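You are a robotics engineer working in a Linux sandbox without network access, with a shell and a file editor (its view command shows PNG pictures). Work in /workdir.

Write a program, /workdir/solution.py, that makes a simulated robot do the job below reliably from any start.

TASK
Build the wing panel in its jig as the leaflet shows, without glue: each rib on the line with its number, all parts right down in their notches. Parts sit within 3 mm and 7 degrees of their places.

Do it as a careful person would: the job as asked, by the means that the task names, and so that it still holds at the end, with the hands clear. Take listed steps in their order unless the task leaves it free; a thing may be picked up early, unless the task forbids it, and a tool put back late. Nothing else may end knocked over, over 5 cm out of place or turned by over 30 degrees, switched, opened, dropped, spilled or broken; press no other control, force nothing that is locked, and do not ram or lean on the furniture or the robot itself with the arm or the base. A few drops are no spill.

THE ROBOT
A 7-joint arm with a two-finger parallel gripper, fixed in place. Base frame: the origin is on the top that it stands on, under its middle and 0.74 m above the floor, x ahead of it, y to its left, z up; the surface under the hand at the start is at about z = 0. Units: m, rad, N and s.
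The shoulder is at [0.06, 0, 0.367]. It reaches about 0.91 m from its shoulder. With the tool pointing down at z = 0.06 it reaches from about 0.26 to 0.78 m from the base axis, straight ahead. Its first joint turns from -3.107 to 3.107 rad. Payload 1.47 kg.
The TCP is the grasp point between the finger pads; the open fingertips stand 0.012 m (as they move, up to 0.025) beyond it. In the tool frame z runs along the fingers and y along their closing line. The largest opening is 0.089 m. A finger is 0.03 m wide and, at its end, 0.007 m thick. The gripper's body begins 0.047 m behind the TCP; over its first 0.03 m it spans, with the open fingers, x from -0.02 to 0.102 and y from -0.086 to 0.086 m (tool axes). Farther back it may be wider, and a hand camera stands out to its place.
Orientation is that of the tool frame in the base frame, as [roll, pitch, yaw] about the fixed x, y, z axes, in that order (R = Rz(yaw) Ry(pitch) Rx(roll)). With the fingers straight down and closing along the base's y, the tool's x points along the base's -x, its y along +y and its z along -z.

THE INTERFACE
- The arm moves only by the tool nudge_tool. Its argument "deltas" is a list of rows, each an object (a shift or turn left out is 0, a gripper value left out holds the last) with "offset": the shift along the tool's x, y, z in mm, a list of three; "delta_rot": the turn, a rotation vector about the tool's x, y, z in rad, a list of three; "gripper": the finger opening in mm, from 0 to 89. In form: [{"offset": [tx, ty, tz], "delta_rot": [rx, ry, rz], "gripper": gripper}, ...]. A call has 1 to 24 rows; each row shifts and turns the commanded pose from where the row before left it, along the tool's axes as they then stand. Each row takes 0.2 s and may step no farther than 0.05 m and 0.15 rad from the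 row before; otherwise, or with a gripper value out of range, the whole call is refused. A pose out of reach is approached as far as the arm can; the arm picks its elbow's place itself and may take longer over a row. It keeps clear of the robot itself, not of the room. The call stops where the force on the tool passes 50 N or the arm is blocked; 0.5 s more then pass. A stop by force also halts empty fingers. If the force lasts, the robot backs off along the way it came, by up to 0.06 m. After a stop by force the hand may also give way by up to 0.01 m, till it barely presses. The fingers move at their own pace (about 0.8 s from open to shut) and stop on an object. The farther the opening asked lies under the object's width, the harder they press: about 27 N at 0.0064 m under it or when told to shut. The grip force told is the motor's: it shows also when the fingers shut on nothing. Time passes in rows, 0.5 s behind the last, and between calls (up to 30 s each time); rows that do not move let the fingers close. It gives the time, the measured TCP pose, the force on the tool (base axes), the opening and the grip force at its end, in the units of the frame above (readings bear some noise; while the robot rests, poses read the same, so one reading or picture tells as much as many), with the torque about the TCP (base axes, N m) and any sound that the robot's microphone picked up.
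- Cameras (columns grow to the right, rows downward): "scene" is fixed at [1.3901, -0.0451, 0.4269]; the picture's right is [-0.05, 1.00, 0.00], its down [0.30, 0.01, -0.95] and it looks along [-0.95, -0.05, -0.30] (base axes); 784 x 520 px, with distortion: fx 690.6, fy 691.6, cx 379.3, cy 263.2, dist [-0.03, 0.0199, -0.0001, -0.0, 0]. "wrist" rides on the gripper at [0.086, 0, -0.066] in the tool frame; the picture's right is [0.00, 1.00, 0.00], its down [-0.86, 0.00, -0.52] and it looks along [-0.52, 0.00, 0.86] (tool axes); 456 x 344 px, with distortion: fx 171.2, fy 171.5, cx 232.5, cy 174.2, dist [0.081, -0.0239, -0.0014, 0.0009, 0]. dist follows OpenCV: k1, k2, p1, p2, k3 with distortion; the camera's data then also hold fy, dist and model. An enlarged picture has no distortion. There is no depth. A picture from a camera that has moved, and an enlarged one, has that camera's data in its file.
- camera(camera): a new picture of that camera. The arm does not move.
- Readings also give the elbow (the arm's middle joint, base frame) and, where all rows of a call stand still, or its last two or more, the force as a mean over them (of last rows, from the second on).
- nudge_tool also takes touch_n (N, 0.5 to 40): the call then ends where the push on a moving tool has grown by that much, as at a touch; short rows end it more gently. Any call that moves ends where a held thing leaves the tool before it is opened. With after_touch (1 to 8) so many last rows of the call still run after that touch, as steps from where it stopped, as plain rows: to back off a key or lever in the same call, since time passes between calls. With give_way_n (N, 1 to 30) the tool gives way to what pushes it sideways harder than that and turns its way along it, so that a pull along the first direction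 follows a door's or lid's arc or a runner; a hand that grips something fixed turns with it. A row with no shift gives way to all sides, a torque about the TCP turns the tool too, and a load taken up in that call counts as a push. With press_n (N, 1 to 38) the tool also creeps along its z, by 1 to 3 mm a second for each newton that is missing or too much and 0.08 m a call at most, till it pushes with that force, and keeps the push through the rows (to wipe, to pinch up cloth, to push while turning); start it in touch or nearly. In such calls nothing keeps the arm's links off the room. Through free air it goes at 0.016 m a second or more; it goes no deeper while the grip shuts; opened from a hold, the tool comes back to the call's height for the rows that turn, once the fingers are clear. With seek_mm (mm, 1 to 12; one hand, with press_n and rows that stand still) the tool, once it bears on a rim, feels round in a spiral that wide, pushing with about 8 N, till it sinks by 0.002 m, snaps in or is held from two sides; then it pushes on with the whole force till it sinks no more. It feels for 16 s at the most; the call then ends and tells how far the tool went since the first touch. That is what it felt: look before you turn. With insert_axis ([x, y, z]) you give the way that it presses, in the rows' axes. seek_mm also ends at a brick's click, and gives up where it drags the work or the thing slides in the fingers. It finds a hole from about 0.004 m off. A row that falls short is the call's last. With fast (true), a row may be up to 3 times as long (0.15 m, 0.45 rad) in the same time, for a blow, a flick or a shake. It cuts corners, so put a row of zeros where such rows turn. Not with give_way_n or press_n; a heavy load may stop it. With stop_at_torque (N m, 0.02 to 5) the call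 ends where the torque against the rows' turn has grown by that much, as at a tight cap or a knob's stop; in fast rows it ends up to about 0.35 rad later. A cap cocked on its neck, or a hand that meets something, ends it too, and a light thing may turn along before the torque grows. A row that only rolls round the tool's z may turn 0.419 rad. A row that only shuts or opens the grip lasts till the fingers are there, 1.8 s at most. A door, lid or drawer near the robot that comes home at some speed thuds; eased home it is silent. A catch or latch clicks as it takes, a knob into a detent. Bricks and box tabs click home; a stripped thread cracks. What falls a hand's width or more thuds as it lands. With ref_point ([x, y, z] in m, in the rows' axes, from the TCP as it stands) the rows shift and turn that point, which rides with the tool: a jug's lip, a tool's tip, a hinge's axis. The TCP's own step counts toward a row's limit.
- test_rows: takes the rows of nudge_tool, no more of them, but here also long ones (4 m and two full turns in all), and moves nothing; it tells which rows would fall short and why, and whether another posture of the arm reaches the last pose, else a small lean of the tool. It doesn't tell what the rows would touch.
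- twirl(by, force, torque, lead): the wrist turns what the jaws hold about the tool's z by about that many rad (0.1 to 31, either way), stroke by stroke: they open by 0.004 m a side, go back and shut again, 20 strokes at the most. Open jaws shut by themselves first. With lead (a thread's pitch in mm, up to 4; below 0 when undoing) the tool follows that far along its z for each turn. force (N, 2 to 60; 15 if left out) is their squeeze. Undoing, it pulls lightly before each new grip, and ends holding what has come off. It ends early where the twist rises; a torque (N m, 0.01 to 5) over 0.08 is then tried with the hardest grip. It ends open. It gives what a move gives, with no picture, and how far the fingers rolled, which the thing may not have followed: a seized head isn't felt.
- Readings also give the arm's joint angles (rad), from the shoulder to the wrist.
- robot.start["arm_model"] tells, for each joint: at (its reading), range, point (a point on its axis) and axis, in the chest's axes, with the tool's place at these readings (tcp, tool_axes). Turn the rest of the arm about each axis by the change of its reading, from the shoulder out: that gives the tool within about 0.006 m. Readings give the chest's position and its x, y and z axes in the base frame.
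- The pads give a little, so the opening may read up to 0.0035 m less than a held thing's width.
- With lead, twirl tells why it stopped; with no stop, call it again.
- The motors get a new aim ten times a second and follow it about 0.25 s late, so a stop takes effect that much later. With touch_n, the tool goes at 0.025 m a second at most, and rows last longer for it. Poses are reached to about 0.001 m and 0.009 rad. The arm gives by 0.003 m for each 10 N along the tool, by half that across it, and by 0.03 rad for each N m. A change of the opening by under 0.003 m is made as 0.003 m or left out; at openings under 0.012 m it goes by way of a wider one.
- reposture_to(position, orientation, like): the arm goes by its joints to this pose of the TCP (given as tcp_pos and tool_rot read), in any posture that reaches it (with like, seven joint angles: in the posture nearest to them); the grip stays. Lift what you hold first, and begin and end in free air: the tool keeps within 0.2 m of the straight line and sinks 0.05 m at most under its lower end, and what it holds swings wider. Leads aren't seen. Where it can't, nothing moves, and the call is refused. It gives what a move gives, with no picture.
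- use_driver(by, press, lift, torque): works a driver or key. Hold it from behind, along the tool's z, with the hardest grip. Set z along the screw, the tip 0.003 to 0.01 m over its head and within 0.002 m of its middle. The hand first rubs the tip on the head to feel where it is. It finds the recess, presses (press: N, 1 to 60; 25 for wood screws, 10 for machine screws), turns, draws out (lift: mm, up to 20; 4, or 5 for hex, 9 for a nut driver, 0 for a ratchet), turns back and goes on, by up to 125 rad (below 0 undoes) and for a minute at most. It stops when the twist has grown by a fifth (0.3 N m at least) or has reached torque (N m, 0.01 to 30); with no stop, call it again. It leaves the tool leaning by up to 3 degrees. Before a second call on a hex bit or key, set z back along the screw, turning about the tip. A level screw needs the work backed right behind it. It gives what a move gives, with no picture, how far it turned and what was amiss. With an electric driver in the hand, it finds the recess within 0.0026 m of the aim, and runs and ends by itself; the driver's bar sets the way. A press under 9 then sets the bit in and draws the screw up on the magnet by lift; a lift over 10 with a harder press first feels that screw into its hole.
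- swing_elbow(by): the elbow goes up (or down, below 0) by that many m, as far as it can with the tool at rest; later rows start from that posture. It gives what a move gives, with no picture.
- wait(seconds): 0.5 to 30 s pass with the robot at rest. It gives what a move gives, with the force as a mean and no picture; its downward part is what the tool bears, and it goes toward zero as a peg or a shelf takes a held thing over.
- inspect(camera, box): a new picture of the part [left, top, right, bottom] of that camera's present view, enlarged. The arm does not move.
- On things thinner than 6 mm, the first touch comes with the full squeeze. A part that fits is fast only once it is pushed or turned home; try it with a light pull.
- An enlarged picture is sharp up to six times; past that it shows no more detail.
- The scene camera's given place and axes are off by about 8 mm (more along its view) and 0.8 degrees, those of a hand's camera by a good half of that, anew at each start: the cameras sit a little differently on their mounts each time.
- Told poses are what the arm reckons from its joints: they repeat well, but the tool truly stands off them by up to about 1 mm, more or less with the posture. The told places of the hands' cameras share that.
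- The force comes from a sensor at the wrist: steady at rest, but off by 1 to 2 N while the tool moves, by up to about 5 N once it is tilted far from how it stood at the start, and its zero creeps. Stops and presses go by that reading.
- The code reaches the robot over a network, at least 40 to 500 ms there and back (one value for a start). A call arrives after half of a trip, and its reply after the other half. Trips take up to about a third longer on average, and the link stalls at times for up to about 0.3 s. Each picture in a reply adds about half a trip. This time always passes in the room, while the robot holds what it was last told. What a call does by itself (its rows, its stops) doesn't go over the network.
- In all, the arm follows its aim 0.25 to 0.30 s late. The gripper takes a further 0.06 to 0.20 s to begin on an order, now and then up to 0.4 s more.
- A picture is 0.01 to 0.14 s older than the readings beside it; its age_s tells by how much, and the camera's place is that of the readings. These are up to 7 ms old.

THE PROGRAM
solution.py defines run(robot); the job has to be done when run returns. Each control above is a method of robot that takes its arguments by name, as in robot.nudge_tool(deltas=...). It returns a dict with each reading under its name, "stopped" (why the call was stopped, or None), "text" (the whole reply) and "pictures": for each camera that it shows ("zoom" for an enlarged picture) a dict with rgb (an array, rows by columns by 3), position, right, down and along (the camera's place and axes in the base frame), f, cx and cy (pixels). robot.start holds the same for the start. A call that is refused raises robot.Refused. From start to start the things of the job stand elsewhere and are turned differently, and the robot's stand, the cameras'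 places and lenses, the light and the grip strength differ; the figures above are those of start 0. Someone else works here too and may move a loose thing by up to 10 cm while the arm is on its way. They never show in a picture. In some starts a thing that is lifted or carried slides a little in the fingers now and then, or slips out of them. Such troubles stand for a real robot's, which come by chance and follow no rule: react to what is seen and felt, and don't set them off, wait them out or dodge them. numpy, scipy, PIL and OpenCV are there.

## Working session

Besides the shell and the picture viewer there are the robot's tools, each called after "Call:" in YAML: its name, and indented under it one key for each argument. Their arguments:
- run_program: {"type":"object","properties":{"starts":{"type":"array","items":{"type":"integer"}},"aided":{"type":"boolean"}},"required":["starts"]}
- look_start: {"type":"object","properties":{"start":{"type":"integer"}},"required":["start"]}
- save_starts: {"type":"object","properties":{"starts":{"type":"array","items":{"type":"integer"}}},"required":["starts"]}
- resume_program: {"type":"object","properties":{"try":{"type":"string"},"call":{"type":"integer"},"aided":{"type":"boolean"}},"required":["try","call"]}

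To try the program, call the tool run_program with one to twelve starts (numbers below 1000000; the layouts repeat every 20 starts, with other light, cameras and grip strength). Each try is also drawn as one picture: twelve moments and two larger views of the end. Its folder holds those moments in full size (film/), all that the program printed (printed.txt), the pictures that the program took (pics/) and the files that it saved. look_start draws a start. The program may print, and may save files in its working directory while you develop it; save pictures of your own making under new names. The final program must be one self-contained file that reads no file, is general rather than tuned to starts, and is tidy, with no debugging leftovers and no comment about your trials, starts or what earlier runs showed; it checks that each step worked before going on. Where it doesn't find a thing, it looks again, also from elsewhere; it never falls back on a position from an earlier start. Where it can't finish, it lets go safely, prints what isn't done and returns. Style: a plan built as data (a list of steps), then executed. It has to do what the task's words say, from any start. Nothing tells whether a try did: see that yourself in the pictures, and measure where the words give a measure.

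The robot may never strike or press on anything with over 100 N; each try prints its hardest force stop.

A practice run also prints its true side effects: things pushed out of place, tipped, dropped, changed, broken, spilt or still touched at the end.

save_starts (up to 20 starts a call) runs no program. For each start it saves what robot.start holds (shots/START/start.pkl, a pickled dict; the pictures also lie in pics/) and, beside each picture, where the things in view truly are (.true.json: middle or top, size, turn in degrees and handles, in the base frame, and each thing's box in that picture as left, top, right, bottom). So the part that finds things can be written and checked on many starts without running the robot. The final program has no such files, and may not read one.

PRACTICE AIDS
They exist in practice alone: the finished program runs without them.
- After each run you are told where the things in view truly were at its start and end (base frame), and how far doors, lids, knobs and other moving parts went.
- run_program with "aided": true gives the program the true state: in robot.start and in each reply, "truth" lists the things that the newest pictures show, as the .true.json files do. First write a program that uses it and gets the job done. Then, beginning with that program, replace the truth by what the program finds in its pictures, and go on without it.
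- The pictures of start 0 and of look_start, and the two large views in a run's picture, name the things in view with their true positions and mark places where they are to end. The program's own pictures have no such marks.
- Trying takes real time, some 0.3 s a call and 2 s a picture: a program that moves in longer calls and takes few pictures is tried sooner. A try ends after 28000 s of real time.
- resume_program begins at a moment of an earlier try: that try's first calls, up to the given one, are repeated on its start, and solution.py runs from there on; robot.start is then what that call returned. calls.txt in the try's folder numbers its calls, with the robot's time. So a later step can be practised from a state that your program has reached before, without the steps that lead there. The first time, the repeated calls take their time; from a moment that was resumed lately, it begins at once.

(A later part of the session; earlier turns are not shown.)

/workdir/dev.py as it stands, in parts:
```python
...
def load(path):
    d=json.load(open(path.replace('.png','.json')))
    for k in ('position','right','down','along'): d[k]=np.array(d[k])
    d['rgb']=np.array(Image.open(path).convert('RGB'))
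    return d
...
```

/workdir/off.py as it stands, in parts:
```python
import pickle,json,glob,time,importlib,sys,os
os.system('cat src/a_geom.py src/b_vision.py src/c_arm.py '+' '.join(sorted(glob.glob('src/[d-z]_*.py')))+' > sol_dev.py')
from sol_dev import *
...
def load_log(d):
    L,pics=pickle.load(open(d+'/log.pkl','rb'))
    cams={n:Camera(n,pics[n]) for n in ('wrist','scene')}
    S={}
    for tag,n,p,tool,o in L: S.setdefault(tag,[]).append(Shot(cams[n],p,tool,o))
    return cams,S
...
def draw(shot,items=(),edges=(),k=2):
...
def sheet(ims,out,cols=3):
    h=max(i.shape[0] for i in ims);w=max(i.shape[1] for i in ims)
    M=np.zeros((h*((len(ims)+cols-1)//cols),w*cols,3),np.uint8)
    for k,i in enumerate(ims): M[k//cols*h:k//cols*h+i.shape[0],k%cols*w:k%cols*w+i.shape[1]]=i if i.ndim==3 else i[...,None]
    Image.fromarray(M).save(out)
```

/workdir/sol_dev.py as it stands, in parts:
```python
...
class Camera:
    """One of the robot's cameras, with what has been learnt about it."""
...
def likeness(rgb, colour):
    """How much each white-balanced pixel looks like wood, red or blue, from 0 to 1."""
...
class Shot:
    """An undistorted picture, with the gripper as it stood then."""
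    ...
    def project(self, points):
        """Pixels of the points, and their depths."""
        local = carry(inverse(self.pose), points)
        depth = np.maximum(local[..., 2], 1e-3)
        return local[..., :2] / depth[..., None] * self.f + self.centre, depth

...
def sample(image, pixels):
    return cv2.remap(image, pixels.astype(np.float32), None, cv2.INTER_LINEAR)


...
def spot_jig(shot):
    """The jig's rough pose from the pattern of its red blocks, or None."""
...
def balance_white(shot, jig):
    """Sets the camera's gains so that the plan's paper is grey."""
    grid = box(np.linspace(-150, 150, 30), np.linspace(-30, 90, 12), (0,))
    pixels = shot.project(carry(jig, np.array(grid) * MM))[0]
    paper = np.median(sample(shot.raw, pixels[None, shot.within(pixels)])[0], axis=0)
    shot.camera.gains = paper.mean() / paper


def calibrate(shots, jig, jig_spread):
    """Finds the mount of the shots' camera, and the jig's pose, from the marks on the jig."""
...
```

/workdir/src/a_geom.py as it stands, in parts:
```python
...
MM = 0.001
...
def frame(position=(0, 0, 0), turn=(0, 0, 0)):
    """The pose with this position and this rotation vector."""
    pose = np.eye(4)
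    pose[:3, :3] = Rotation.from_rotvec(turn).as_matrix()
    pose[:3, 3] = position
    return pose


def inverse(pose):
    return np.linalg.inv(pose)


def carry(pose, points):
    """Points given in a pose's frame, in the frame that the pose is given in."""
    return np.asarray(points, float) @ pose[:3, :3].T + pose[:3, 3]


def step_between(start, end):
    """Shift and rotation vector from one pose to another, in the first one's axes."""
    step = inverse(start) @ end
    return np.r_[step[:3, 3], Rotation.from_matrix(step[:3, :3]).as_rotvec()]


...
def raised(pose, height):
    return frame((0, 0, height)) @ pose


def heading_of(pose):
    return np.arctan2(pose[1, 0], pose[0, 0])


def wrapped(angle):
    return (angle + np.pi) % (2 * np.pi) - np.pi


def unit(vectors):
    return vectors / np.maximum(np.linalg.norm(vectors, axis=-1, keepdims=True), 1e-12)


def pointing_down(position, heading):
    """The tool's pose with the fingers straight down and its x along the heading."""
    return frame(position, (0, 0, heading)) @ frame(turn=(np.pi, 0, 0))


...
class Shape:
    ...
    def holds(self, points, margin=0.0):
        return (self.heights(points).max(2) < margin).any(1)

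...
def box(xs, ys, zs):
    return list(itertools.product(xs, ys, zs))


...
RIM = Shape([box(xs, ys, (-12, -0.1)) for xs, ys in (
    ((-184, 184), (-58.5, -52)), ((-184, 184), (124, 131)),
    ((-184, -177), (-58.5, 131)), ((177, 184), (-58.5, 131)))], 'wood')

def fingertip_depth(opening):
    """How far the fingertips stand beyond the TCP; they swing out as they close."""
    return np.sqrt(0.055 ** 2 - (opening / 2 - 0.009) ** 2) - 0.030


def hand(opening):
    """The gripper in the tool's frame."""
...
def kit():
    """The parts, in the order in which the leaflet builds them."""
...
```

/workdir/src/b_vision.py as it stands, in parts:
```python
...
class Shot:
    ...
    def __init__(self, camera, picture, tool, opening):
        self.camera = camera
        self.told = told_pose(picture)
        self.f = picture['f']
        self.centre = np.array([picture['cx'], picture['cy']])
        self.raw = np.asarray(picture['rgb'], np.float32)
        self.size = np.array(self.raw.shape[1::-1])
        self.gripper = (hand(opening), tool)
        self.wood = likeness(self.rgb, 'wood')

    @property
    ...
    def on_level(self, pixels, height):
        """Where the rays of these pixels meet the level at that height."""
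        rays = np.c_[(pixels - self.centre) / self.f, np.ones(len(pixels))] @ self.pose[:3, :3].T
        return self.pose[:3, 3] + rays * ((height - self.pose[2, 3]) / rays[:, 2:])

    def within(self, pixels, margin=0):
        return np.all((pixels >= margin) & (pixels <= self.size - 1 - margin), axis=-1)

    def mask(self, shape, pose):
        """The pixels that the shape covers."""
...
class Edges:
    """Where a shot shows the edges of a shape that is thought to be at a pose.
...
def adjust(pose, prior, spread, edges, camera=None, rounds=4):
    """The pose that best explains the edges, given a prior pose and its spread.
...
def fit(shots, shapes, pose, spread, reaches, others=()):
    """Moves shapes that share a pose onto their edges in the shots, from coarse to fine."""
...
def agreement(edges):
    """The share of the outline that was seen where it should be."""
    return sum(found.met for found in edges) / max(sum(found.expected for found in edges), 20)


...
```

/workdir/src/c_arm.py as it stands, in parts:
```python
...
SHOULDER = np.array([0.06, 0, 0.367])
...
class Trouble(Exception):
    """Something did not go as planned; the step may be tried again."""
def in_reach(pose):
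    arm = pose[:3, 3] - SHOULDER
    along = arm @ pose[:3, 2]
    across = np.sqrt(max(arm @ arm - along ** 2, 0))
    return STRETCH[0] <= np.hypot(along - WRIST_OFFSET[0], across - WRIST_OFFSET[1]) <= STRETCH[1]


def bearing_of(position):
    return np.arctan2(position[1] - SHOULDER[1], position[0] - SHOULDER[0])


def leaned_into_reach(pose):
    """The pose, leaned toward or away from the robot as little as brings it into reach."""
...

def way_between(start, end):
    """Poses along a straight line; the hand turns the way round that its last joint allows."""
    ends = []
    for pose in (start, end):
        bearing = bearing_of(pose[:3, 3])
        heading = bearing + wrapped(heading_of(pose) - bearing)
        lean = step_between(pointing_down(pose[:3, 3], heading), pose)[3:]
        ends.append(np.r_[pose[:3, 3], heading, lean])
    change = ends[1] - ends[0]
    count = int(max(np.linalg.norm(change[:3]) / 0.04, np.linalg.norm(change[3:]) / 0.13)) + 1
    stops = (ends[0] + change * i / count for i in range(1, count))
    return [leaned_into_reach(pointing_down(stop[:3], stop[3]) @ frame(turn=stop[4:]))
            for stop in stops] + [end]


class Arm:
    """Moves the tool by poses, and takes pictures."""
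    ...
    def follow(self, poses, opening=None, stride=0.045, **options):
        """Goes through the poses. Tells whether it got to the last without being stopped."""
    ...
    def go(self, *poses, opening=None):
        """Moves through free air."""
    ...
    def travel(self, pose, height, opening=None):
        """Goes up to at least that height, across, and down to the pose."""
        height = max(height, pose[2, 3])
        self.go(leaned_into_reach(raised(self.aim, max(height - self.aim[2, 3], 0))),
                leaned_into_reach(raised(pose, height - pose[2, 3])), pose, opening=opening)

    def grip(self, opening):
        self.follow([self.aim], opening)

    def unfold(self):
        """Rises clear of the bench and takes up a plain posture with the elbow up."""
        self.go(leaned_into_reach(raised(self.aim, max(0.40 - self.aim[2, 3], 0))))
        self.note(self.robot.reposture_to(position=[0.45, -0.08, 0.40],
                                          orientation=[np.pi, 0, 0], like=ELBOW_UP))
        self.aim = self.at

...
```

View /workdir/tmp/a.png

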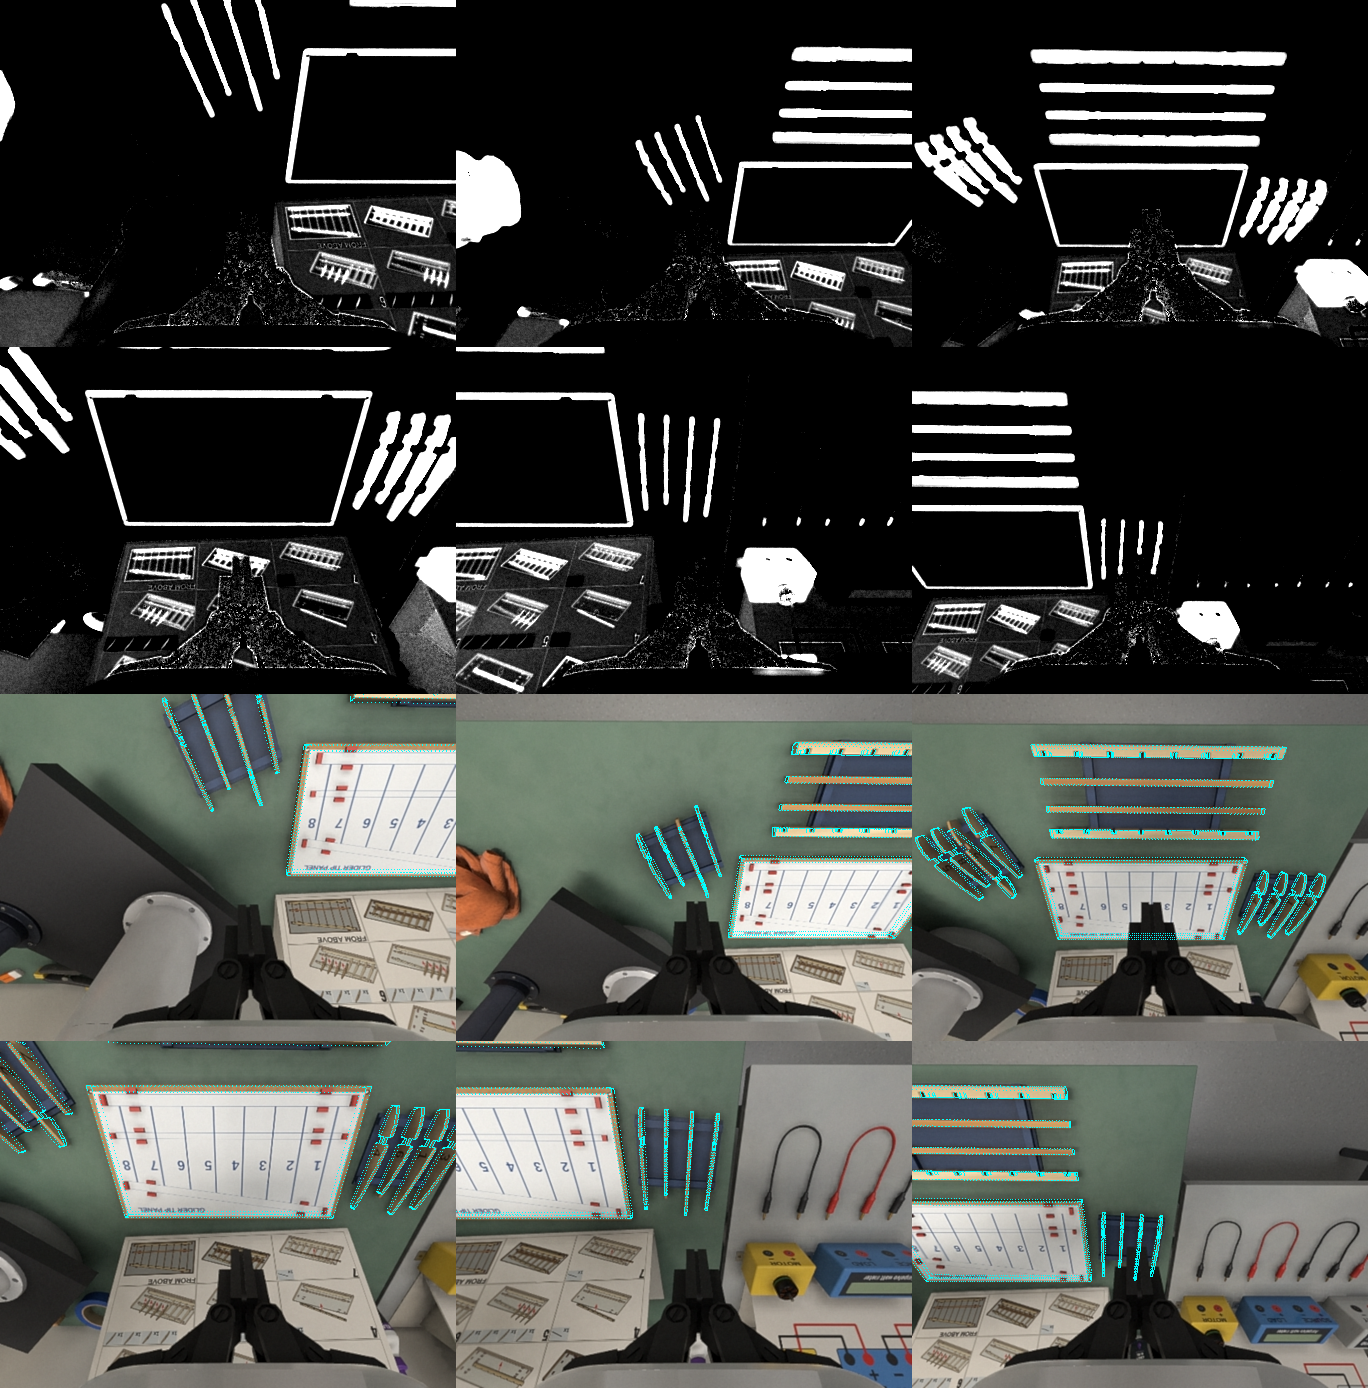

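```bash
cd /workdir; python3 - <<'E'
s=open('src/a_geom.py').read()
s=s.replace("""    ((-184, 184), (-58.5, -52)), ((-184, 184), (124, 131)),
    ((-184, -177), (-58.5, 131)), ((177, 184), (-58.5, 131)))], 'wood')""","""    ((-184, 184), (-58.5, -52)), ((-184, 184), (121, 129)),
    ((-184, -177), (-58.5, 129)), ((177, 184), (-58.5, 129)))], 'wood')""")
open('src/a_geom.py','w').write(s)
E
cat > t3.py <<'E'
from off import *
import dev
cams,S=load_log('runs/008_start2')
jig=spot_jig(S['find'][0]);balance_white(S['find'][0],jig)
jig,E=calibrate(S['cal'],jig,[.03,.03,.002,.001,.001,.05])
for s in (S['cal'][0],S['cal'][2],S['tile'][3],S['cal'][4]):
  w=likeness(s.rgb,'wood')
  for name,P in (('v',[(x,v,0) for x in (50,) for v in np.arange(-70,150,.25)]),('u',[(u,20,0) for u in np.arange(-200,200,.25)])):
    P=np.array(P);q=s.project(carry(jig,P*MM))[0];val=sample(w,q[None])[0]>.5
    k=np.flatnonzero(np.diff(val.astype(int)));print(name,P[k,0 if name=='u' else 1],end=' ')
  print()
E
python3 t3.py
```

```text
v [-59.75 -52.   127.75 133.5 ] u [-186.5  -178.25] 
v [-60.   -52.25 127.75 134.  ] u [178.   185.75] 
v [-59.25 -52.   128.   133.5 ] u [-185.5  -178.25  177.75  184.25] 
v [-59.5  -52.25 127.5  134.5 ] u [-186.   -178.    177.75  185.25] 
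```

```bash
cd /workdir; python3 - <<'E'
s=open('src/a_geom.py').read()
s=s.replace("""    ((-184, 184), (-58.5, -52)), ((-184, 184), (121, 129)),
    ((-184, -177), (-58.5, 129)), ((177, 184), (-58.5, 129)))], 'wood')""","""    ((-185, 185), (-59, -52)), ((-185, 185), (127.5, 134)),
    ((-185, -178), (-59, 134)), ((178, 185), (-59, 134)))], 'wood')""")
open('src/a_geom.py','w').write(s)
s=open('src/b_vision.py').read()
s=s.replace("""        self.wood = likeness(self.rgb, 'wood')
""","")
open('src/b_vision.py','w').write(s)
s=open('src/c_arm.py').read()
s=s.replace('''def way_between(''','''def drawn_into_reach(pose):
    """The pose, shifted toward or away from the robot as little as brings it into reach."""
    bearing = bearing_of(pose[:3, 3])
    for shift in sorted(np.arange(-80, 81) / 200, key=abs):
        shifted = frame((shift * np.cos(bearing), shift * np.sin(bearing), 0)) @ pose
        if in_reach(shifted):
            return shifted
    return pose


def way_between(''')
open('src/c_arm.py','w').write(s)
E
cat > src/e_find.py <<'E'


# ---------------------------------------------------------------- finding parts

LOOSE = np.array([0.01, 0.01, 0.01, 0.05, 0.05, 0.1])     # spread of a pose that is barely known
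STRIP_LEVEL = 0.018


def unexplained(shot, known):
    """The shot's likeness to wood, less a half; zero where known things are in the picture."""
    covered = np.any([shot.mask(*thing) for thing in (shot.gripper, *known)], axis=0)
    return np.where(covered, 0, likeness(shot.rgb, 'wood') - 0.5)


def strips(shot, known):
    """The two ends of each straight strip of wood that the known things do not explain."""
    wood = ndimage.binary_opening(unexplained(shot, known) > 0, np.ones((2, 2)))
    offsets = np.arange(-350, 351) * MM
    level = np.dstack([*np.meshgrid(shot.pose[0, 3] + offsets, shot.pose[1, 3] + offsets),
                       np.full((len(offsets),) * 2, STRIP_LEVEL)])
    wood = sample(wood.astype(np.float32), shot.project(level)[0]) > 0.5
    patches, count = ndimage.label(cv2.dilate(wood.astype(np.uint8), np.ones((11, 11))))
    headings = np.radians(np.arange(0, 180, 0.5))
    sideways = np.array([-np.sin(headings), np.cos(headings), 0 * headings])
    found = []
    for patch in range(1, count + 1):
        points = level[wood & (patches == patch)]
        for _ in range(12):
            if not 200 < len(points) < 40000:
                break
            points_mean = points.mean(0)
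            bins = ((points[::3] - points_mean) @ sideways / MM + 1000).astype(int)
            votes = ndimage.gaussian_filter1d(
                np.array([np.bincount(column, minlength=2000) for column in bins.T], float), 4)
            turn, offset = np.unravel_index(votes.argmax(), votes.shape)
            aside = np.abs((points - points_mean) @ sideways[:, turn] - (offset - 999.5) * MM)
            band, points = points[aside < 13 * MM], points[aside > 15 * MM]
            axis = np.cross(sideways[:, turn], (0, 0, 1))
            band = band[np.argsort(band @ axis)]
            run = max(np.split(band, np.flatnonzero(np.diff(band @ axis) > 22 * MM) + 1), key=len)
            ends = run.mean(0) + np.outer((run[[0, -1]] - run.mean(0)) @ axis, axis)
            if np.linalg.norm(ends[1] - ends[0]) > 0.07:
                found.append(ends)
    return found


def wholly_seen(shot, ends):
    """Whether the shot shows a little more than the strip at both of its ends."""
    beyond = ends + 6 * MM * unit(ends - ends[::-1])
    pixels = shot.project(beyond)[0]
    return (shot.within(pixels).all()
            and not sample(shot.mask(*shot.gripper).astype(np.float32), pixels[None]).any())


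def guesses(shot, ends, parts):
    """For each way in which one of the parts could lie along the strip: the part, and poses
    at several heights that all look like the strip in the shot."""
    span = ends[1] - ends[0]
    pixel = shot.project(ends.mean(0)[None])[0]
    for part in parts:
        if abs(part.length - np.linalg.norm(span)) > 0.12 * part.length:
            continue
        for turn, roll in itertools.product((0, np.pi), np.arange(4) * np.pi / 2):
            turned = (frame(turn=(0, 0, np.arctan2(span[1], span[0]) + turn))
                      @ frame(turn=(roll, 0, 0)) @ frame(-part.middle))
            half_height = carry(turned, part.shape.corners)[:, 2].max()
            yield part, [frame(shot.on_level(pixel, floor + half_height)[0]) @ turned
                         for floor in np.arange(0, 0.031, 0.006)]


def best_match(shots, options, known):
    """Fits the likeliest options (part, poses) to the shots; gives the best part, its pose
    and how well it agrees."""
    evidence = [unexplained(shot, known) for shot in shots]

    def wood_covered(option):
        return sum(wood[shot.mask(option[0].shape, option[1])].sum()
                   for shot, wood in zip(shots, evidence))

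    likely = [max(((part, pose) for pose in poses), key=wood_covered) for part, poses in options]
    fitted = []
    for part, pose in sorted(likely, key=wood_covered)[-12:]:
        pose, edges = fit(shots, [part.shape], pose, LOOSE, (6, 4, 2.5, 1.5, 1), known)
        fitted.append((part, pose, agreement(edges)))
    if DEBUG:
        for o in sorted(fitted, key=wood_covered)[::-1][:3]:
            print('      ', o[0].name, round(wood_covered(o)), round(o[2], 3), np.round(o[1][2, :3], 2), round(np.degrees(heading_of(o[1]))))
    return max(fitted, key=wood_covered, default=(None, None, 0))


def one_of_each(parts):
    return list({id(part.shape): part for part in reversed(parts)}.values())


def upright_if_square(part, pose):
    """A spar is the same on each of its four sides: takes the lowest as its underside."""
    if part.high[2] - part.low[2] > 8.5 * MM:
        return pose
    rolls = (pose @ frame(part.middle, (roll, 0, 0)) @ frame(-part.middle)
             for roll in np.arange(4) * np.pi / 2)
    return max(rolls, key=lambda rolled: rolled[2, 2])
DEBUG=False
E
cat > src/f_task.py <<'E'


# ---------------------------------------------------------------- building

SPARE = 14 * MM             # how much wider than a part the fingers open
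CARRYING_HEIGHT = 0.125     # of the TCP
LOOKING_HEIGHT = 0.16
RIB_GRIP = -25 * MM         # behind the spar notches
BENCH = ((-0.48, 0.48), (-0.42, 0.14))      # where parts are sought, in the jig's frame


def ends_of(part, pose):
    return carry(pose, [(x, *part.middle[1:]) for x in (part.low[0], part.high[0])])


def misfit(part, pose, seat):
    """How far the part's farthest corner is from where it belongs."""
    return np.linalg.norm(carry(pose, part.shape.corners) - carry(seat, part.shape.corners), axis=1).max()


class Builder:
    def __init__(self, robot):
        self.arm = Arm(robot)
        self.parts = kit()
        self.jig = None

    # ---- looking

    def known(self, but=None):
        """The shapes and poses of the wooden things whose places are known."""
        return [(RIM, self.jig)] + [(part.shape, part.pose) for part in self.parts
                                    if part.pose is not None and part is not but]

    def find_jig(self):
        arm = self.arm
        arm.unfold()
        for x, y in ((0.45, -0.15), (0.45, 0.15), (0.3, -0.35), (0.55, -0.3), (0.3, 0.35)):
            arm.go(drawn_into_reach(pointing_down((x, y, 0.38), 0)), opening=0)
            shot = arm.shoot(arm.wrist, box((x - 0.3, x + 0.23), (y - 0.3, y + 0.3), (0,)))
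            self.jig = spot_jig(shot)
            if self.jig is not None:
                balance_white(shot, self.jig)
                return
        raise Trouble('the jig is nowhere to be seen')

    def measure_jig(self):
        """Views the jig from several sides, for its pose and for the cameras' mounts."""
        arm, shots = self.arm, []
        board = carry(self.jig, np.array(box((-205, 205), (-80, 150), (0,))) * MM)
        for turn, distance, lean in ((0, 0.32, 0), (-0.5, 0.30, 0), (-1, 0.32, 0), (-1, 0.13, 0),
                                     (-0.5, 0.13, 0), (-0.5, 0.22, 0.4), (-0.5, 0.22, -0.4)):
            toward = pointing_down(carry(self.jig, (0, 0.025, 0)), heading_of(self.jig) + turn * np.pi)
            arm.go(drawn_into_reach(toward @ frame(turn=(lean, 0, 0)) @ frame((0, 0, -distance))))
            shots.append(arm.shoot(arm.wrist, board))
        self.jig, edges = calibrate(shots, self.jig, [0.03, 0.03, MM, 0.001, 0.001, 0.05])
        if agreement(edges[::2]) < 0.6:
            raise Trouble('the views of the jig do not agree')

    def view(self, points, height=LOOKING_HEIGHT, aside=(0, 0, 0)):
        """A picture of the points from above, with the hand turned away from the leaflet."""
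        arm, forward = self.arm, -self.jig[:3, 1]
        depth = np.ptp(points @ forward)
        height = max(height, depth / 0.95 - 0.04)
        eye = (points.min(0) + points.max(0)) / 2 + aside
        eye = eye + forward * max(depth / 2 - 0.2 * (height + 0.04), 0)
        tcp = eye - forward * arm.wrist_on_tool[0, 3]
        pose = pointing_down((*tcp[:2], height), np.arctan2(forward[1], forward[0]))
        arm.travel(drawn_into_reach(pose), LOOKING_HEIGHT)
        return arm.shoot(arm.wrist, points)

    def view_pair(self, ends):
        """Two pictures of a strip: from straight above, and from one side."""
        along = unit((ends[1] - ends[0]) * (1, 1, 0))
        across = np.cross(along, (0, 0, 1))
        across *= np.sign(across @ (SHOULDER - ends[0]) * (np.linalg.norm((ends[0] - SHOULDER)[:2]) - 0.42)
                          if abs(across @ self.jig[:3, 1]) < 0.7 else -across @ self.jig[:3, 1])
        around = np.array([end + 0.022 * a * along + 0.04 * b * across
                           for end in ends for a in (-1, 1) for b in (-1, 1)])
        return [self.view(around, aside=0.09 * across), self.view(around)][::-1]

    def examine(self, ends):
        """Looks closely at a strip of wood, and notes which loose parts lie there."""
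        shots = self.view_pair(ends)
        for strip in strips(shots[0], self.known()):
            missing = one_of_each([part for part in self.parts if part.pose is None])
            if wholly_seen(shots[0], strip) and not self.accounted_for(strip):
                part, pose, agreed = best_match(shots, guesses(shots[0], strip, missing), self.known())
                log('  examine', np.round(strip.mean(0), 3), part and part.name, round(agreed, 2))
                if agreed > 0.7:
                    part.pose = upright_if_square(part, pose)

    def accounted_for(self, ends):
        """Whether a strip of wood is just a side of a part whose place is known."""
        points = np.linspace(*ends, 9)
        return any(shape.holds(carry(inverse(pose), points), 12 * MM).mean() > 0.75
                   for shape, pose in self.known()[1:])

    def search(self, part):
        """Looks over the bench until the part is found, and notes the others on the way."""
        for height, y in ((0.30, -0.08), (0.26, -0.2), (0.22, 0.02)):
            for x in (0, -0.28, 0.28):
                area = carry(self.jig, box((x - 0.24, x + 0.24), (y - 0.17, y + 0.17), (0,)))
                shot = self.view(area, height)
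                for ends in strips(shot, self.known()):
                    local = carry(inverse(self.jig), ends.mean(0))
                    if (all(low < value < high for value, (low, high) in zip(local, BENCH))
                            and abs(local[0] - x) < 0.18 and not self.accounted_for(ends)
                            and any(other.pose is None for other in self.parts)):
                        self.examine(ends)
                if all(other.pose is not None for other in self.parts):
                    return
            if part.pose is not None:
                return
        raise Trouble(f'the {part.name} is nowhere to be seen')

    def still_there(self, part, shots):
        """Refines the part's pose in new shots; forgets the pose if they do not show the part."""
        pose, edges = fit(shots, [part.shape], part.pose, LOOSE, (5, 3, 1.5, 1, 1), self.known(but=part))
        log('  still', part.name, round(agreement(edges), 2), np.round(step_between(part.pose, pose) / MM, 1))
        part.pose = pose if agreement(edges) > 0.7 else None
        return part.pose is not None

    def locate(self, part):
        if part.pose is not None:
            ends = ends_of(part, part.pose)
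            if self.still_there(part, self.view_pair(ends)):
                return
        self.search(part)

    # ---- handling

    def seat_of(self, part):
        """Where the part belongs; a spar may lie either way round."""
        return self.jig @ part.seat

    def plan_grasp(self, part):
        """The tool's pose for taking the part, and the part's pose in the shut hand."""
        width = part.high[1] - part.low[1] if part.is_rib else np.ptp(part.shape.solids[0][:, 1])
        fingers = hand(SPARE + 10 * MM).corners
        best = None
        for way, pitch, lean in itertools.product((0, np.pi), (0, -0.15, 0.15, -0.3, 0.3, -0.45, 0.45),
                                                  np.arange(-14, 15) * 0.02):
            if not part.is_rib and (pitch or lean):
                continue
            upright = pointing_down((0, 0, 0), way) @ frame(turn=(0, pitch, 0))
            leaning = frame(turn=(lean, 0, 0)) @ upright
            tip = carry(leaning, (0, 0, fingertip_depth(0.008) - 8 * MM))
            lift = (4 if part.is_rib else 2) * MM - carry(leaning, fingers)[:, 2].min()
            grasp = frame((RIB_GRIP * part.is_rib - tip[0], -tip[1], lift)) @ leaning
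            pivot = carry(grasp, (0, 0, fingertip_depth(0.008) - 8 * MM))
            held = inverse(frame(pivot) @ frame(turn=(-lean, 0, 0)) @ frame(-pivot) @ grasp)
            take, put = part.pose @ grasp, self.seat_of(part) @ inverse(held)
            if all(in_reach(raised(pose, z)) for pose in (take, put) for z in (0, 0.04)):
                twist = max(abs(wrapped(heading_of(pose) - bearing_of(pose[:3, 3]))) for pose in (take, put))
                cost = 10 * abs(lean) + abs(pitch) + 0.3 * twist + 5 * (twist > 2.9)
                if best is None or cost < best[0]:
                    best = cost, take, held, way, pitch, lean
        if best is None:
            raise Trouble(f'the {part.name} is out of reach')
        log('  grasp', part.name, np.round(best[3:], 2))
        return best[1:3]

    def pick(self, part):
        arm = self.arm
        width = 4 * MM if part.is_rib else round(part.high[2] - part.low[2], 4) == 0.008 and 8 * MM or 13 * MM
        take, held = self.plan_grasp(part)
        above = take @ frame((0, 0, -0.04))
        arm.travel(leaned_into_reach(above), CARRYING_HEIGHT, opening=width + SPARE)
        shot = arm.shoot(arm.wrist, part_view(part, part.pose))
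        edges = [Edges(shot, part.shape, part.pose, 1.5 * MM, self.known(but=part))]
        log('  hover', round(agreement(edges), 2), np.round(step_between(part.pose, adjust(part.pose, part.pose, [MM] * 3 + [.01] * 3, edges)) / MM, 1))
        arm.go(take @ frame((0, 0, -0.025)))
        reached = arm.follow([take], touch_n=8)
        log('  down', reached, np.round(step_between(take, arm.at) / MM, 1), arm.force)
        arm.grip(0)
        log('  shut', arm.opening, np.round(step_between(take, arm.at) / MM, 1), arm.force)
        arm.shoot(arm.wrist, carry(arm.at, box((0, 0.11), (-0.02, 0.02), (0.005,))))
        reached = arm.follow([leaned_into_reach(above)], stride=0.01)
        log('  up', reached, arm.opening, arm.force)
        part.pose = None
        return held, width

    def place(self, part, held, width):
        arm = self.arm
        put = self.seat_of(part) @ inverse(held)
        arm.travel(raised(put, 0.04), CARRYING_HEIGHT)
        shots = [arm.shoot(arm.wrist, carry(arm.at, box((0, 0.11), (-0.02, 0.02), (0.005,)))),
                 arm.shoot(arm.scene, part_view(part, arm.at @ held))]
        log('  carried', arm.opening, arm.force)
        pose, edges = fit(shots, [part.shape], arm.at @ held, [.003, .0005, .003, .005, .05, .005], (4, 2.5, 1.5, 1, 1), self.known())
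        log('  in hand', [round(agreement([e]), 2) for e in edges], np.round(step_between(arm.at @ held, pose) / MM, 1))
        clear = 0.018 if part.is_rib else 0.012
        arm.go(raised(put, clear))
        log('  over', np.round(step_between(raised(put, clear), arm.at) / MM, 1))
        reached = arm.follow([raised(put, -2 * MM)], stride=0.003, touch_n=10)
        log('  seat', reached, np.round(step_between(put, arm.at) / MM, 1), arm.force)
        arm.grip(width + SPARE)
        arm.go(raised(arm.aim, 0.04))
        part.pose = self.seat_of(part)
        if self.still_there(part, self.view_pair(ends_of(part, part.pose))):
            log('  misfit', round(misfit(part, part.pose, self.seat_of(part)) / MM, 1))

    def calibrate_scene(self):
        arm = self.arm
        shot = arm.shoot(arm.scene, carry(self.jig, np.array(box((-215, 215), (-90, 160), (0,))) * MM))
        balance_white(shot, self.jig)
        edges = calibrate([shot], self.jig, [1e-6] * 6)[1]
        log('scene', agreement(edges[:1]))


def part_view(part, pose):
    return carry(pose, box(*zip(part.low - 0.015, part.high + 0.015)))


def run(robot):
    b = Builder(robot)
    b.find_jig()
    b.measure_jig()
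    b.calibrate_scene()
    log('jig', np.round(step_between(np.eye(4), b.jig), 4))
    for part in b.parts:
        log(part.name)
        b.locate(part)
        b.place(part, *b.pick(part))
    b.arm.go(raised(b.arm.aim, 0.05))
E
cat > src/dev_log.py <<'E'


# ---- development only
import pickle, time
_SHOTS=[];_TEXT=[];_ROBOT=[None];_N=[0]
def log(*a):
    _TEXT.append('[%d] '%_N[0]+' '.join(str(x) for x in a))
_shoot=Arm.shoot
def shoot(self,camera,points=None):
    s=_shoot(self,camera,points)
    _SHOTS.append((_N[0],camera.name,dict(position=s.told[:3,3],right=s.told[:3,0],down=s.told[:3,1],along=s.told[:3,2],f=s.f,cx=s.centre[0],cy=s.centre[1]),self.at,self.opening))
    return s
Arm.shoot=shoot
class _Robot:
    def __init__(s,r): s.r=r;s.start=r.start
    def __getattr__(s,n):
        def call(**k):
            _N[0]+=1
            rep=getattr(s.r,n)(**k)
            extra=[l for l in str(rep.get('text','')).split('\n') if 'sound' in l.lower() or 'hear' in l.lower()]
            if rep.get('stopped') or extra: log('    ~',n,rep.get('stopped'),extra)
            return rep
        return call
_run=run
_B=[]
_init=Builder.__init__
def _new(self,robot): _init(self,robot);_B.append(self)
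Builder.__init__=_new
def run(robot):
    np.set_printoptions(suppress=True,linewidth=200)
    try: _run(_Robot(robot))
    except Exception as e:
        import traceback;log(traceback.format_exc());print('EXC',repr(e))
    finally:
        b=_B[0]
        open('log.txt','w').write('\n'.join(_TEXT)+'\n')
        pickle.dump(dict(shots=_SHOTS,jig=b.jig,cams={c.name:(c.mount,c.gains,{k:v for k,v in c.lens.items()}) for c in (b.arm.wrist,b.arm.scene)},parts={p.name:p.pose for p in b.parts}),open('log.pkl','wb'))
E
cat > mk.sh <<'E'
cd /workdir; cat src/[a-z]_*.py src/dev_log.py > solution.py; python3 -c "import solution"
E
sh mk.sh
```

```text
(no output)
```

Call:
run_program:
  starts: [0]

```text
start 0: the program ran to its end; ended at 71 s after 45 calls; force stops 0; side effects: none; picture: runs/009_start0/film.png
truly, at the start (base frame, m): leading edge middle [0.612, -0.005, 0.019], turned 135.0 degrees; trailing edge middle [0.536, -0.081, 0.018], turned 135.0 degrees; spruce spar middle [0.587, -0.031, 0.016], turned 135.0 degrees; spruce spar middle [0.561, -0.056, 0.016], turned 135.0 degrees; wing rib middle [0.616, -0.374, 0.019], turned 132.0 degrees; wing rib middle [0.296, 0.087, 0.019], turned 157.0 degrees; wing rib middle [0.643, -0.396, 0.019], turned 132.0 degrees; wing rib middle [0.577, -0.318, 0.019], turned 132.0 degrees; wing rib middle [0.237, 0.121, 0.019], turned 157.0 degrees; wing rib middle [0.604, -0.339, 0.019], turned 132.0 degrees; wing rib middle [0.333, 0.087, 0.019], turned 157.0 degrees; wing rib middle [0.272, 0.116, 0.019], turned 157.0 degrees; leaflet middle [0.272, -0.337, 0.133], turned 138.0 degrees
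truly, at the end (base frame, m): leading edge middle [0.612, -0.005, 0.019], turned 135.0 degrees; trailing edge middle [0.536, -0.081, 0.018], turned 135.0 degrees; spruce spar middle [0.587, -0.031, 0.016], turned 135.0 degrees; spruce spar middle [0.561, -0.056, 0.016], turned 135.0 degrees; wing rib middle [0.616, -0.374, 0.019], turned 132.0 degrees; wing rib middle [0.296, 0.087, 0.019], turned 157.0 degrees; wing rib middle [0.643, -0.396, 0.019], turned 132.0 degrees; wing rib middle [0.577, -0.318, 0.019], turned 132.0 degrees; wing rib middle [0.237, 0.121, 0.019], turned 157.0 degrees; wing rib middle [0.604, -0.339, 0.019], turned 132.0 degrees; wing rib middle [0.333, 0.087, 0.019], turned 157.0 degrees; wing rib middle [0.272, 0.116, 0.019], turned 157.0 degrees; rib holder middle [0.287, 0.107, 0.007], turned 157.0 degrees; stick rest middle [0.574, -0.043, 0.006], turned 135.0 degrees; leaflet middle [0.272, -0.337, 0.133], turned 138.0 degrees
EXC Trouble('the leading edge is out of reach')
```

```bash
cd /workdir; cat runs/009_start0/log.txt; cat >> off.py <<'E'
def load_run(d):
    L=pickle.load(open(d+'/log.pkl','rb'));cams={}
    for n,(m,g,lens) in L['cams'].items():
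        cams[n]=Camera(n,lens);cams[n].mount=m;cams[n].gains=g
    S={}
    for k,n,p,tool,o in L['shots']:
        f=f'{d}/pics/{k:03d}_zoom.png'
        if os.path.exists(f): S[k]=Shot(cams[n],dict(p,rgb=np.array(Image.open(f).convert('RGB'))),tool,o)
    return L,S
E
ls runs/009_start0/pics/*png | tail -12;  python3 - <<'E'
from off import *
L,S=load_run('runs/009_start0');print(list(S))
P={p.name:p for p in kit()}
items=[(P[n].shape,T) for n,T in L['parts'].items() if T is not None]
sheet([draw(S[k],items,k=1) for k in list(S)[9:]],'tmp/a.png',3)
for n,T in L['parts'].items(): print(n,None if T is None else np.round(step_between(np.eye(4),T),3))
E
```

```text
[19] scene 0.9728434504792333
[19] jig [ 0.4458 -0.1417  0.0121  0.001  -0.0011  2.3566]
[19] leading edge
[25]   examine [ 0.61  -0.346  0.018] rib 1 0.21
[25]   examine [ 0.635 -0.358  0.018] rib 5 0.16
[25]   examine [ 0.582 -0.354  0.018] rib 2 0.19
[25]   examine [ 0.556 -0.334  0.018] None 0
[25]   examine [ 0.536 -0.082  0.018] leading edge 0.88
[25]   examine [ 0.562 -0.056  0.018] lower spar 0.6
[25]   examine [0.3   0.036 0.018] None 0
[29]   examine [ 0.579 -0.316  0.018] rib 5 0.9
[29]   examine [ 0.606 -0.337  0.018] rib 6 0.73
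[29]   examine [ 0.639 -0.331  0.018] None 0
[29]   examine [ 0.562 -0.056  0.018] lower spar 0.83
[29]   examine [ 0.587 -0.031  0.018] top spar 0.78
[29]   examine [0.304 0.046 0.018] None 0
[33]   examine [ 0.658 -0.343  0.018] None 0
[33]   examine [ 0.613 -0.006  0.018] trailing edge 0.95
[33]   examine [0.323 0.051 0.018] rib 8 0.29
[39]   examine [ 0.644 -0.396  0.018] rib 3 0.96
[39]   examine [ 0.616 -0.375  0.018] rib 2 0.91
[45]   examine [0.296 0.086 0.018] rib 1 0.9
[45]   examine [0.334 0.086 0.018] rib 7 0.97
[45]   examine [0.237 0.121 0.018] rib 4 0.87
[45]   examine [0.272 0.116 0.018] rib 8 0.92
[45] Traceback (most recent call last):
  File "solution.py", line 1014, in run
    try: _run(_Robot(robot))
         ~~~~^^^^^^^^^^^^^^^
  File "solution.py", line 982, in run
    b.place(part, *b.pick(part))
                   ~~~~~~^^^^^^
  File "solution.py", line 924, in pick
    take, held = self.plan_grasp(part)
                 ~~~~~~~~~~~~~~~^^^^^^
  File "solution.py", line 917, in plan_grasp
    raise Trouble(f'the {part.name} is out of reach')
<run_path>.Trouble: the leading edge is out of reach

runs/009_start0/pics/029_zoom.png
runs/009_start0/pics/031_zoom.png
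runs/009_start0/pics/034_zoom.png
runs/009_start0/pics/036_zoom.png
runs/009_start0/pics/039_zoom.png
runs/009_start0/pics/041_zoom.png
runs/009_start0/pics/044_zoom.png
runs/009_start0/pics/046_zoom.png
runs/009_start0/pics/048_zoom.png
runs/009_start0/pics/051_zoom.png
runs/009_start0/pics/053_zoom.png
runs/009_start0/pics/055_zoom.png
[8, 10, 18, 23, 29, 31, 39, 41]Traceback (most recent call last):
  File "<stdin>", line 5, in <module>
  File "/workdir/off.py", line 25, in sheet
    h=max(i.shape[0] for i in ims);w=max(i.shape[1] for i in ims)
ValueError: max() iterable argument is empty
```

View /workdir/tmp/a.png

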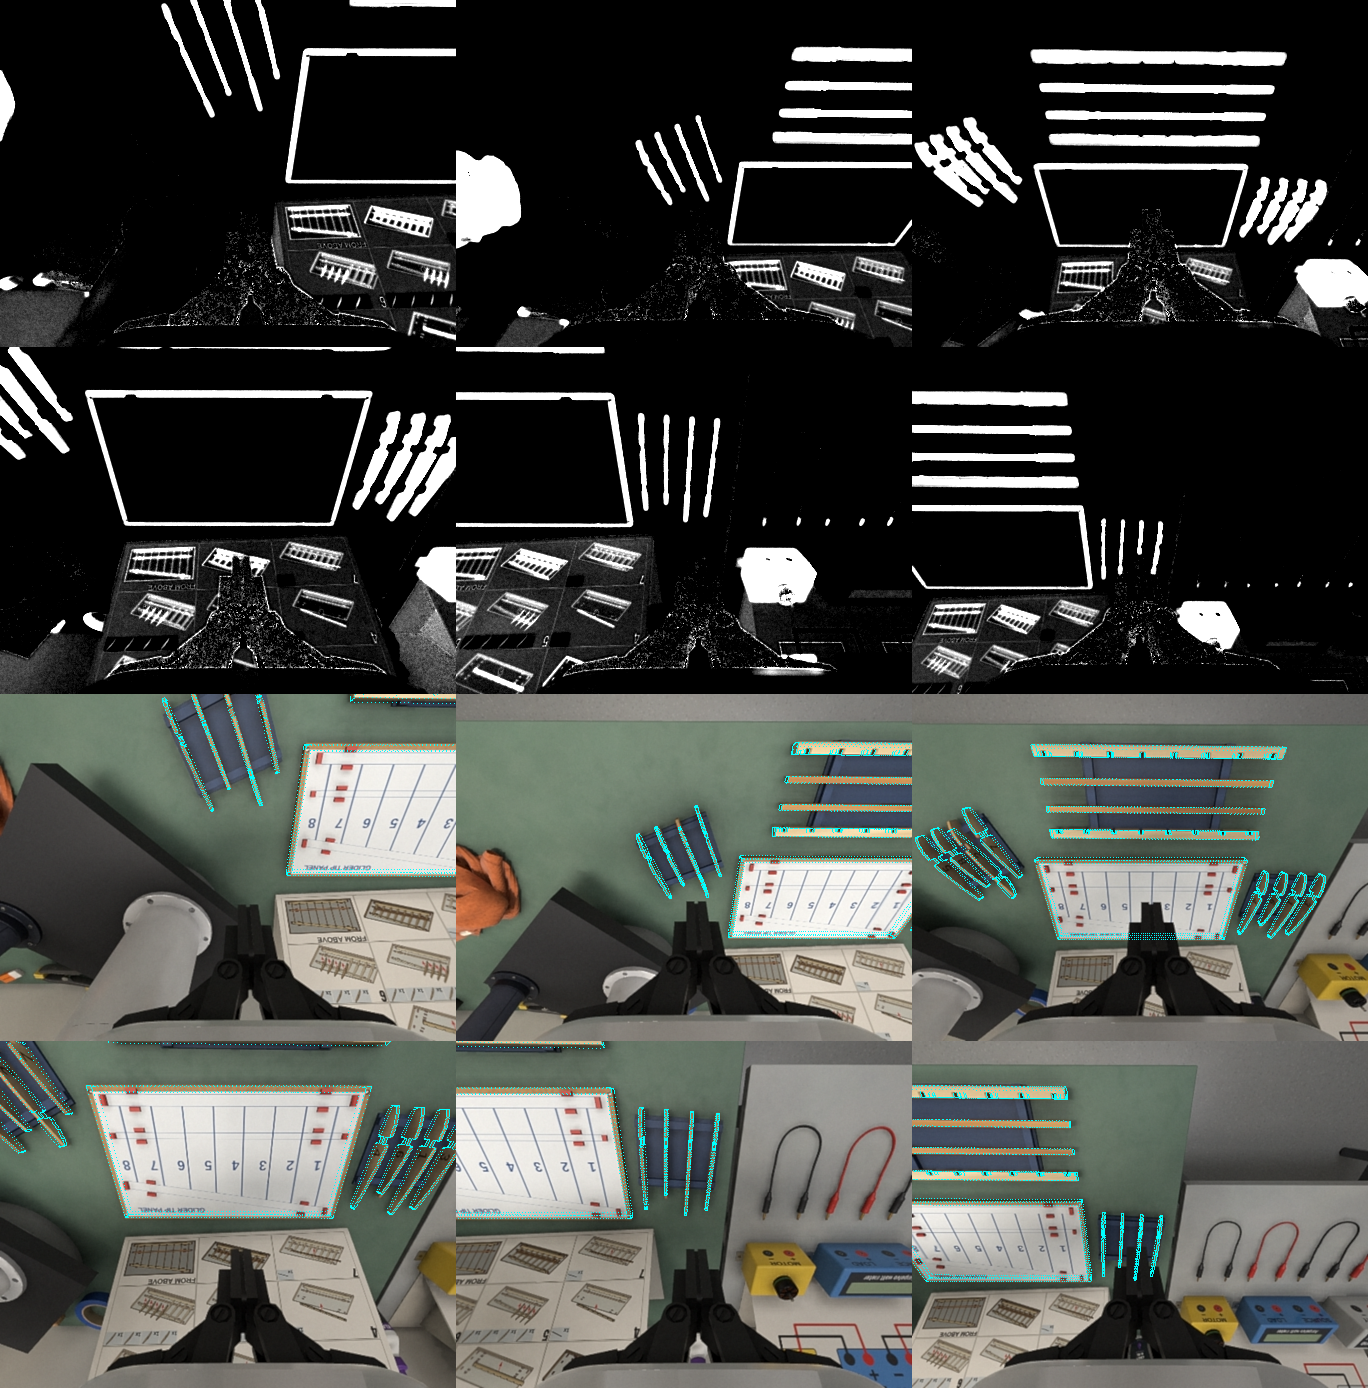

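```bash
cd /workdir; python3 - <<'E'
s=open('off.py').read()
s=s.replace("""    for k,n,p,tool,o in L['shots']:
        f=f'{d}/pics/{k:03d}_zoom.png'
""","""    for (k,n,p,tool,o),f in zip(L['shots'],sorted(glob.glob(d+'/pics/*_zoom.png'),key=lambda f:int(os.path.basename(f).split('_')[0]))):
""")
open('off.py','w').write(s)
E
python3 - <<'E'
from off import *
L,S=load_run('runs/009_start0');print(list(S))
P={p.name:p for p in kit()}
items=[(P[n].shape,T) for n,T in L['parts'].items() if T is not None]
sheet([draw(S[k],k=1) for k in list(S)[9:]],'tmp/a.png',4)
E
```

```text
[4, 6, 8, 10, 12, 14, 16, 18, 19, 21, 23, 25, 27, 29, 31, 33, 35, 37, 39, 41, 43, 45]
```

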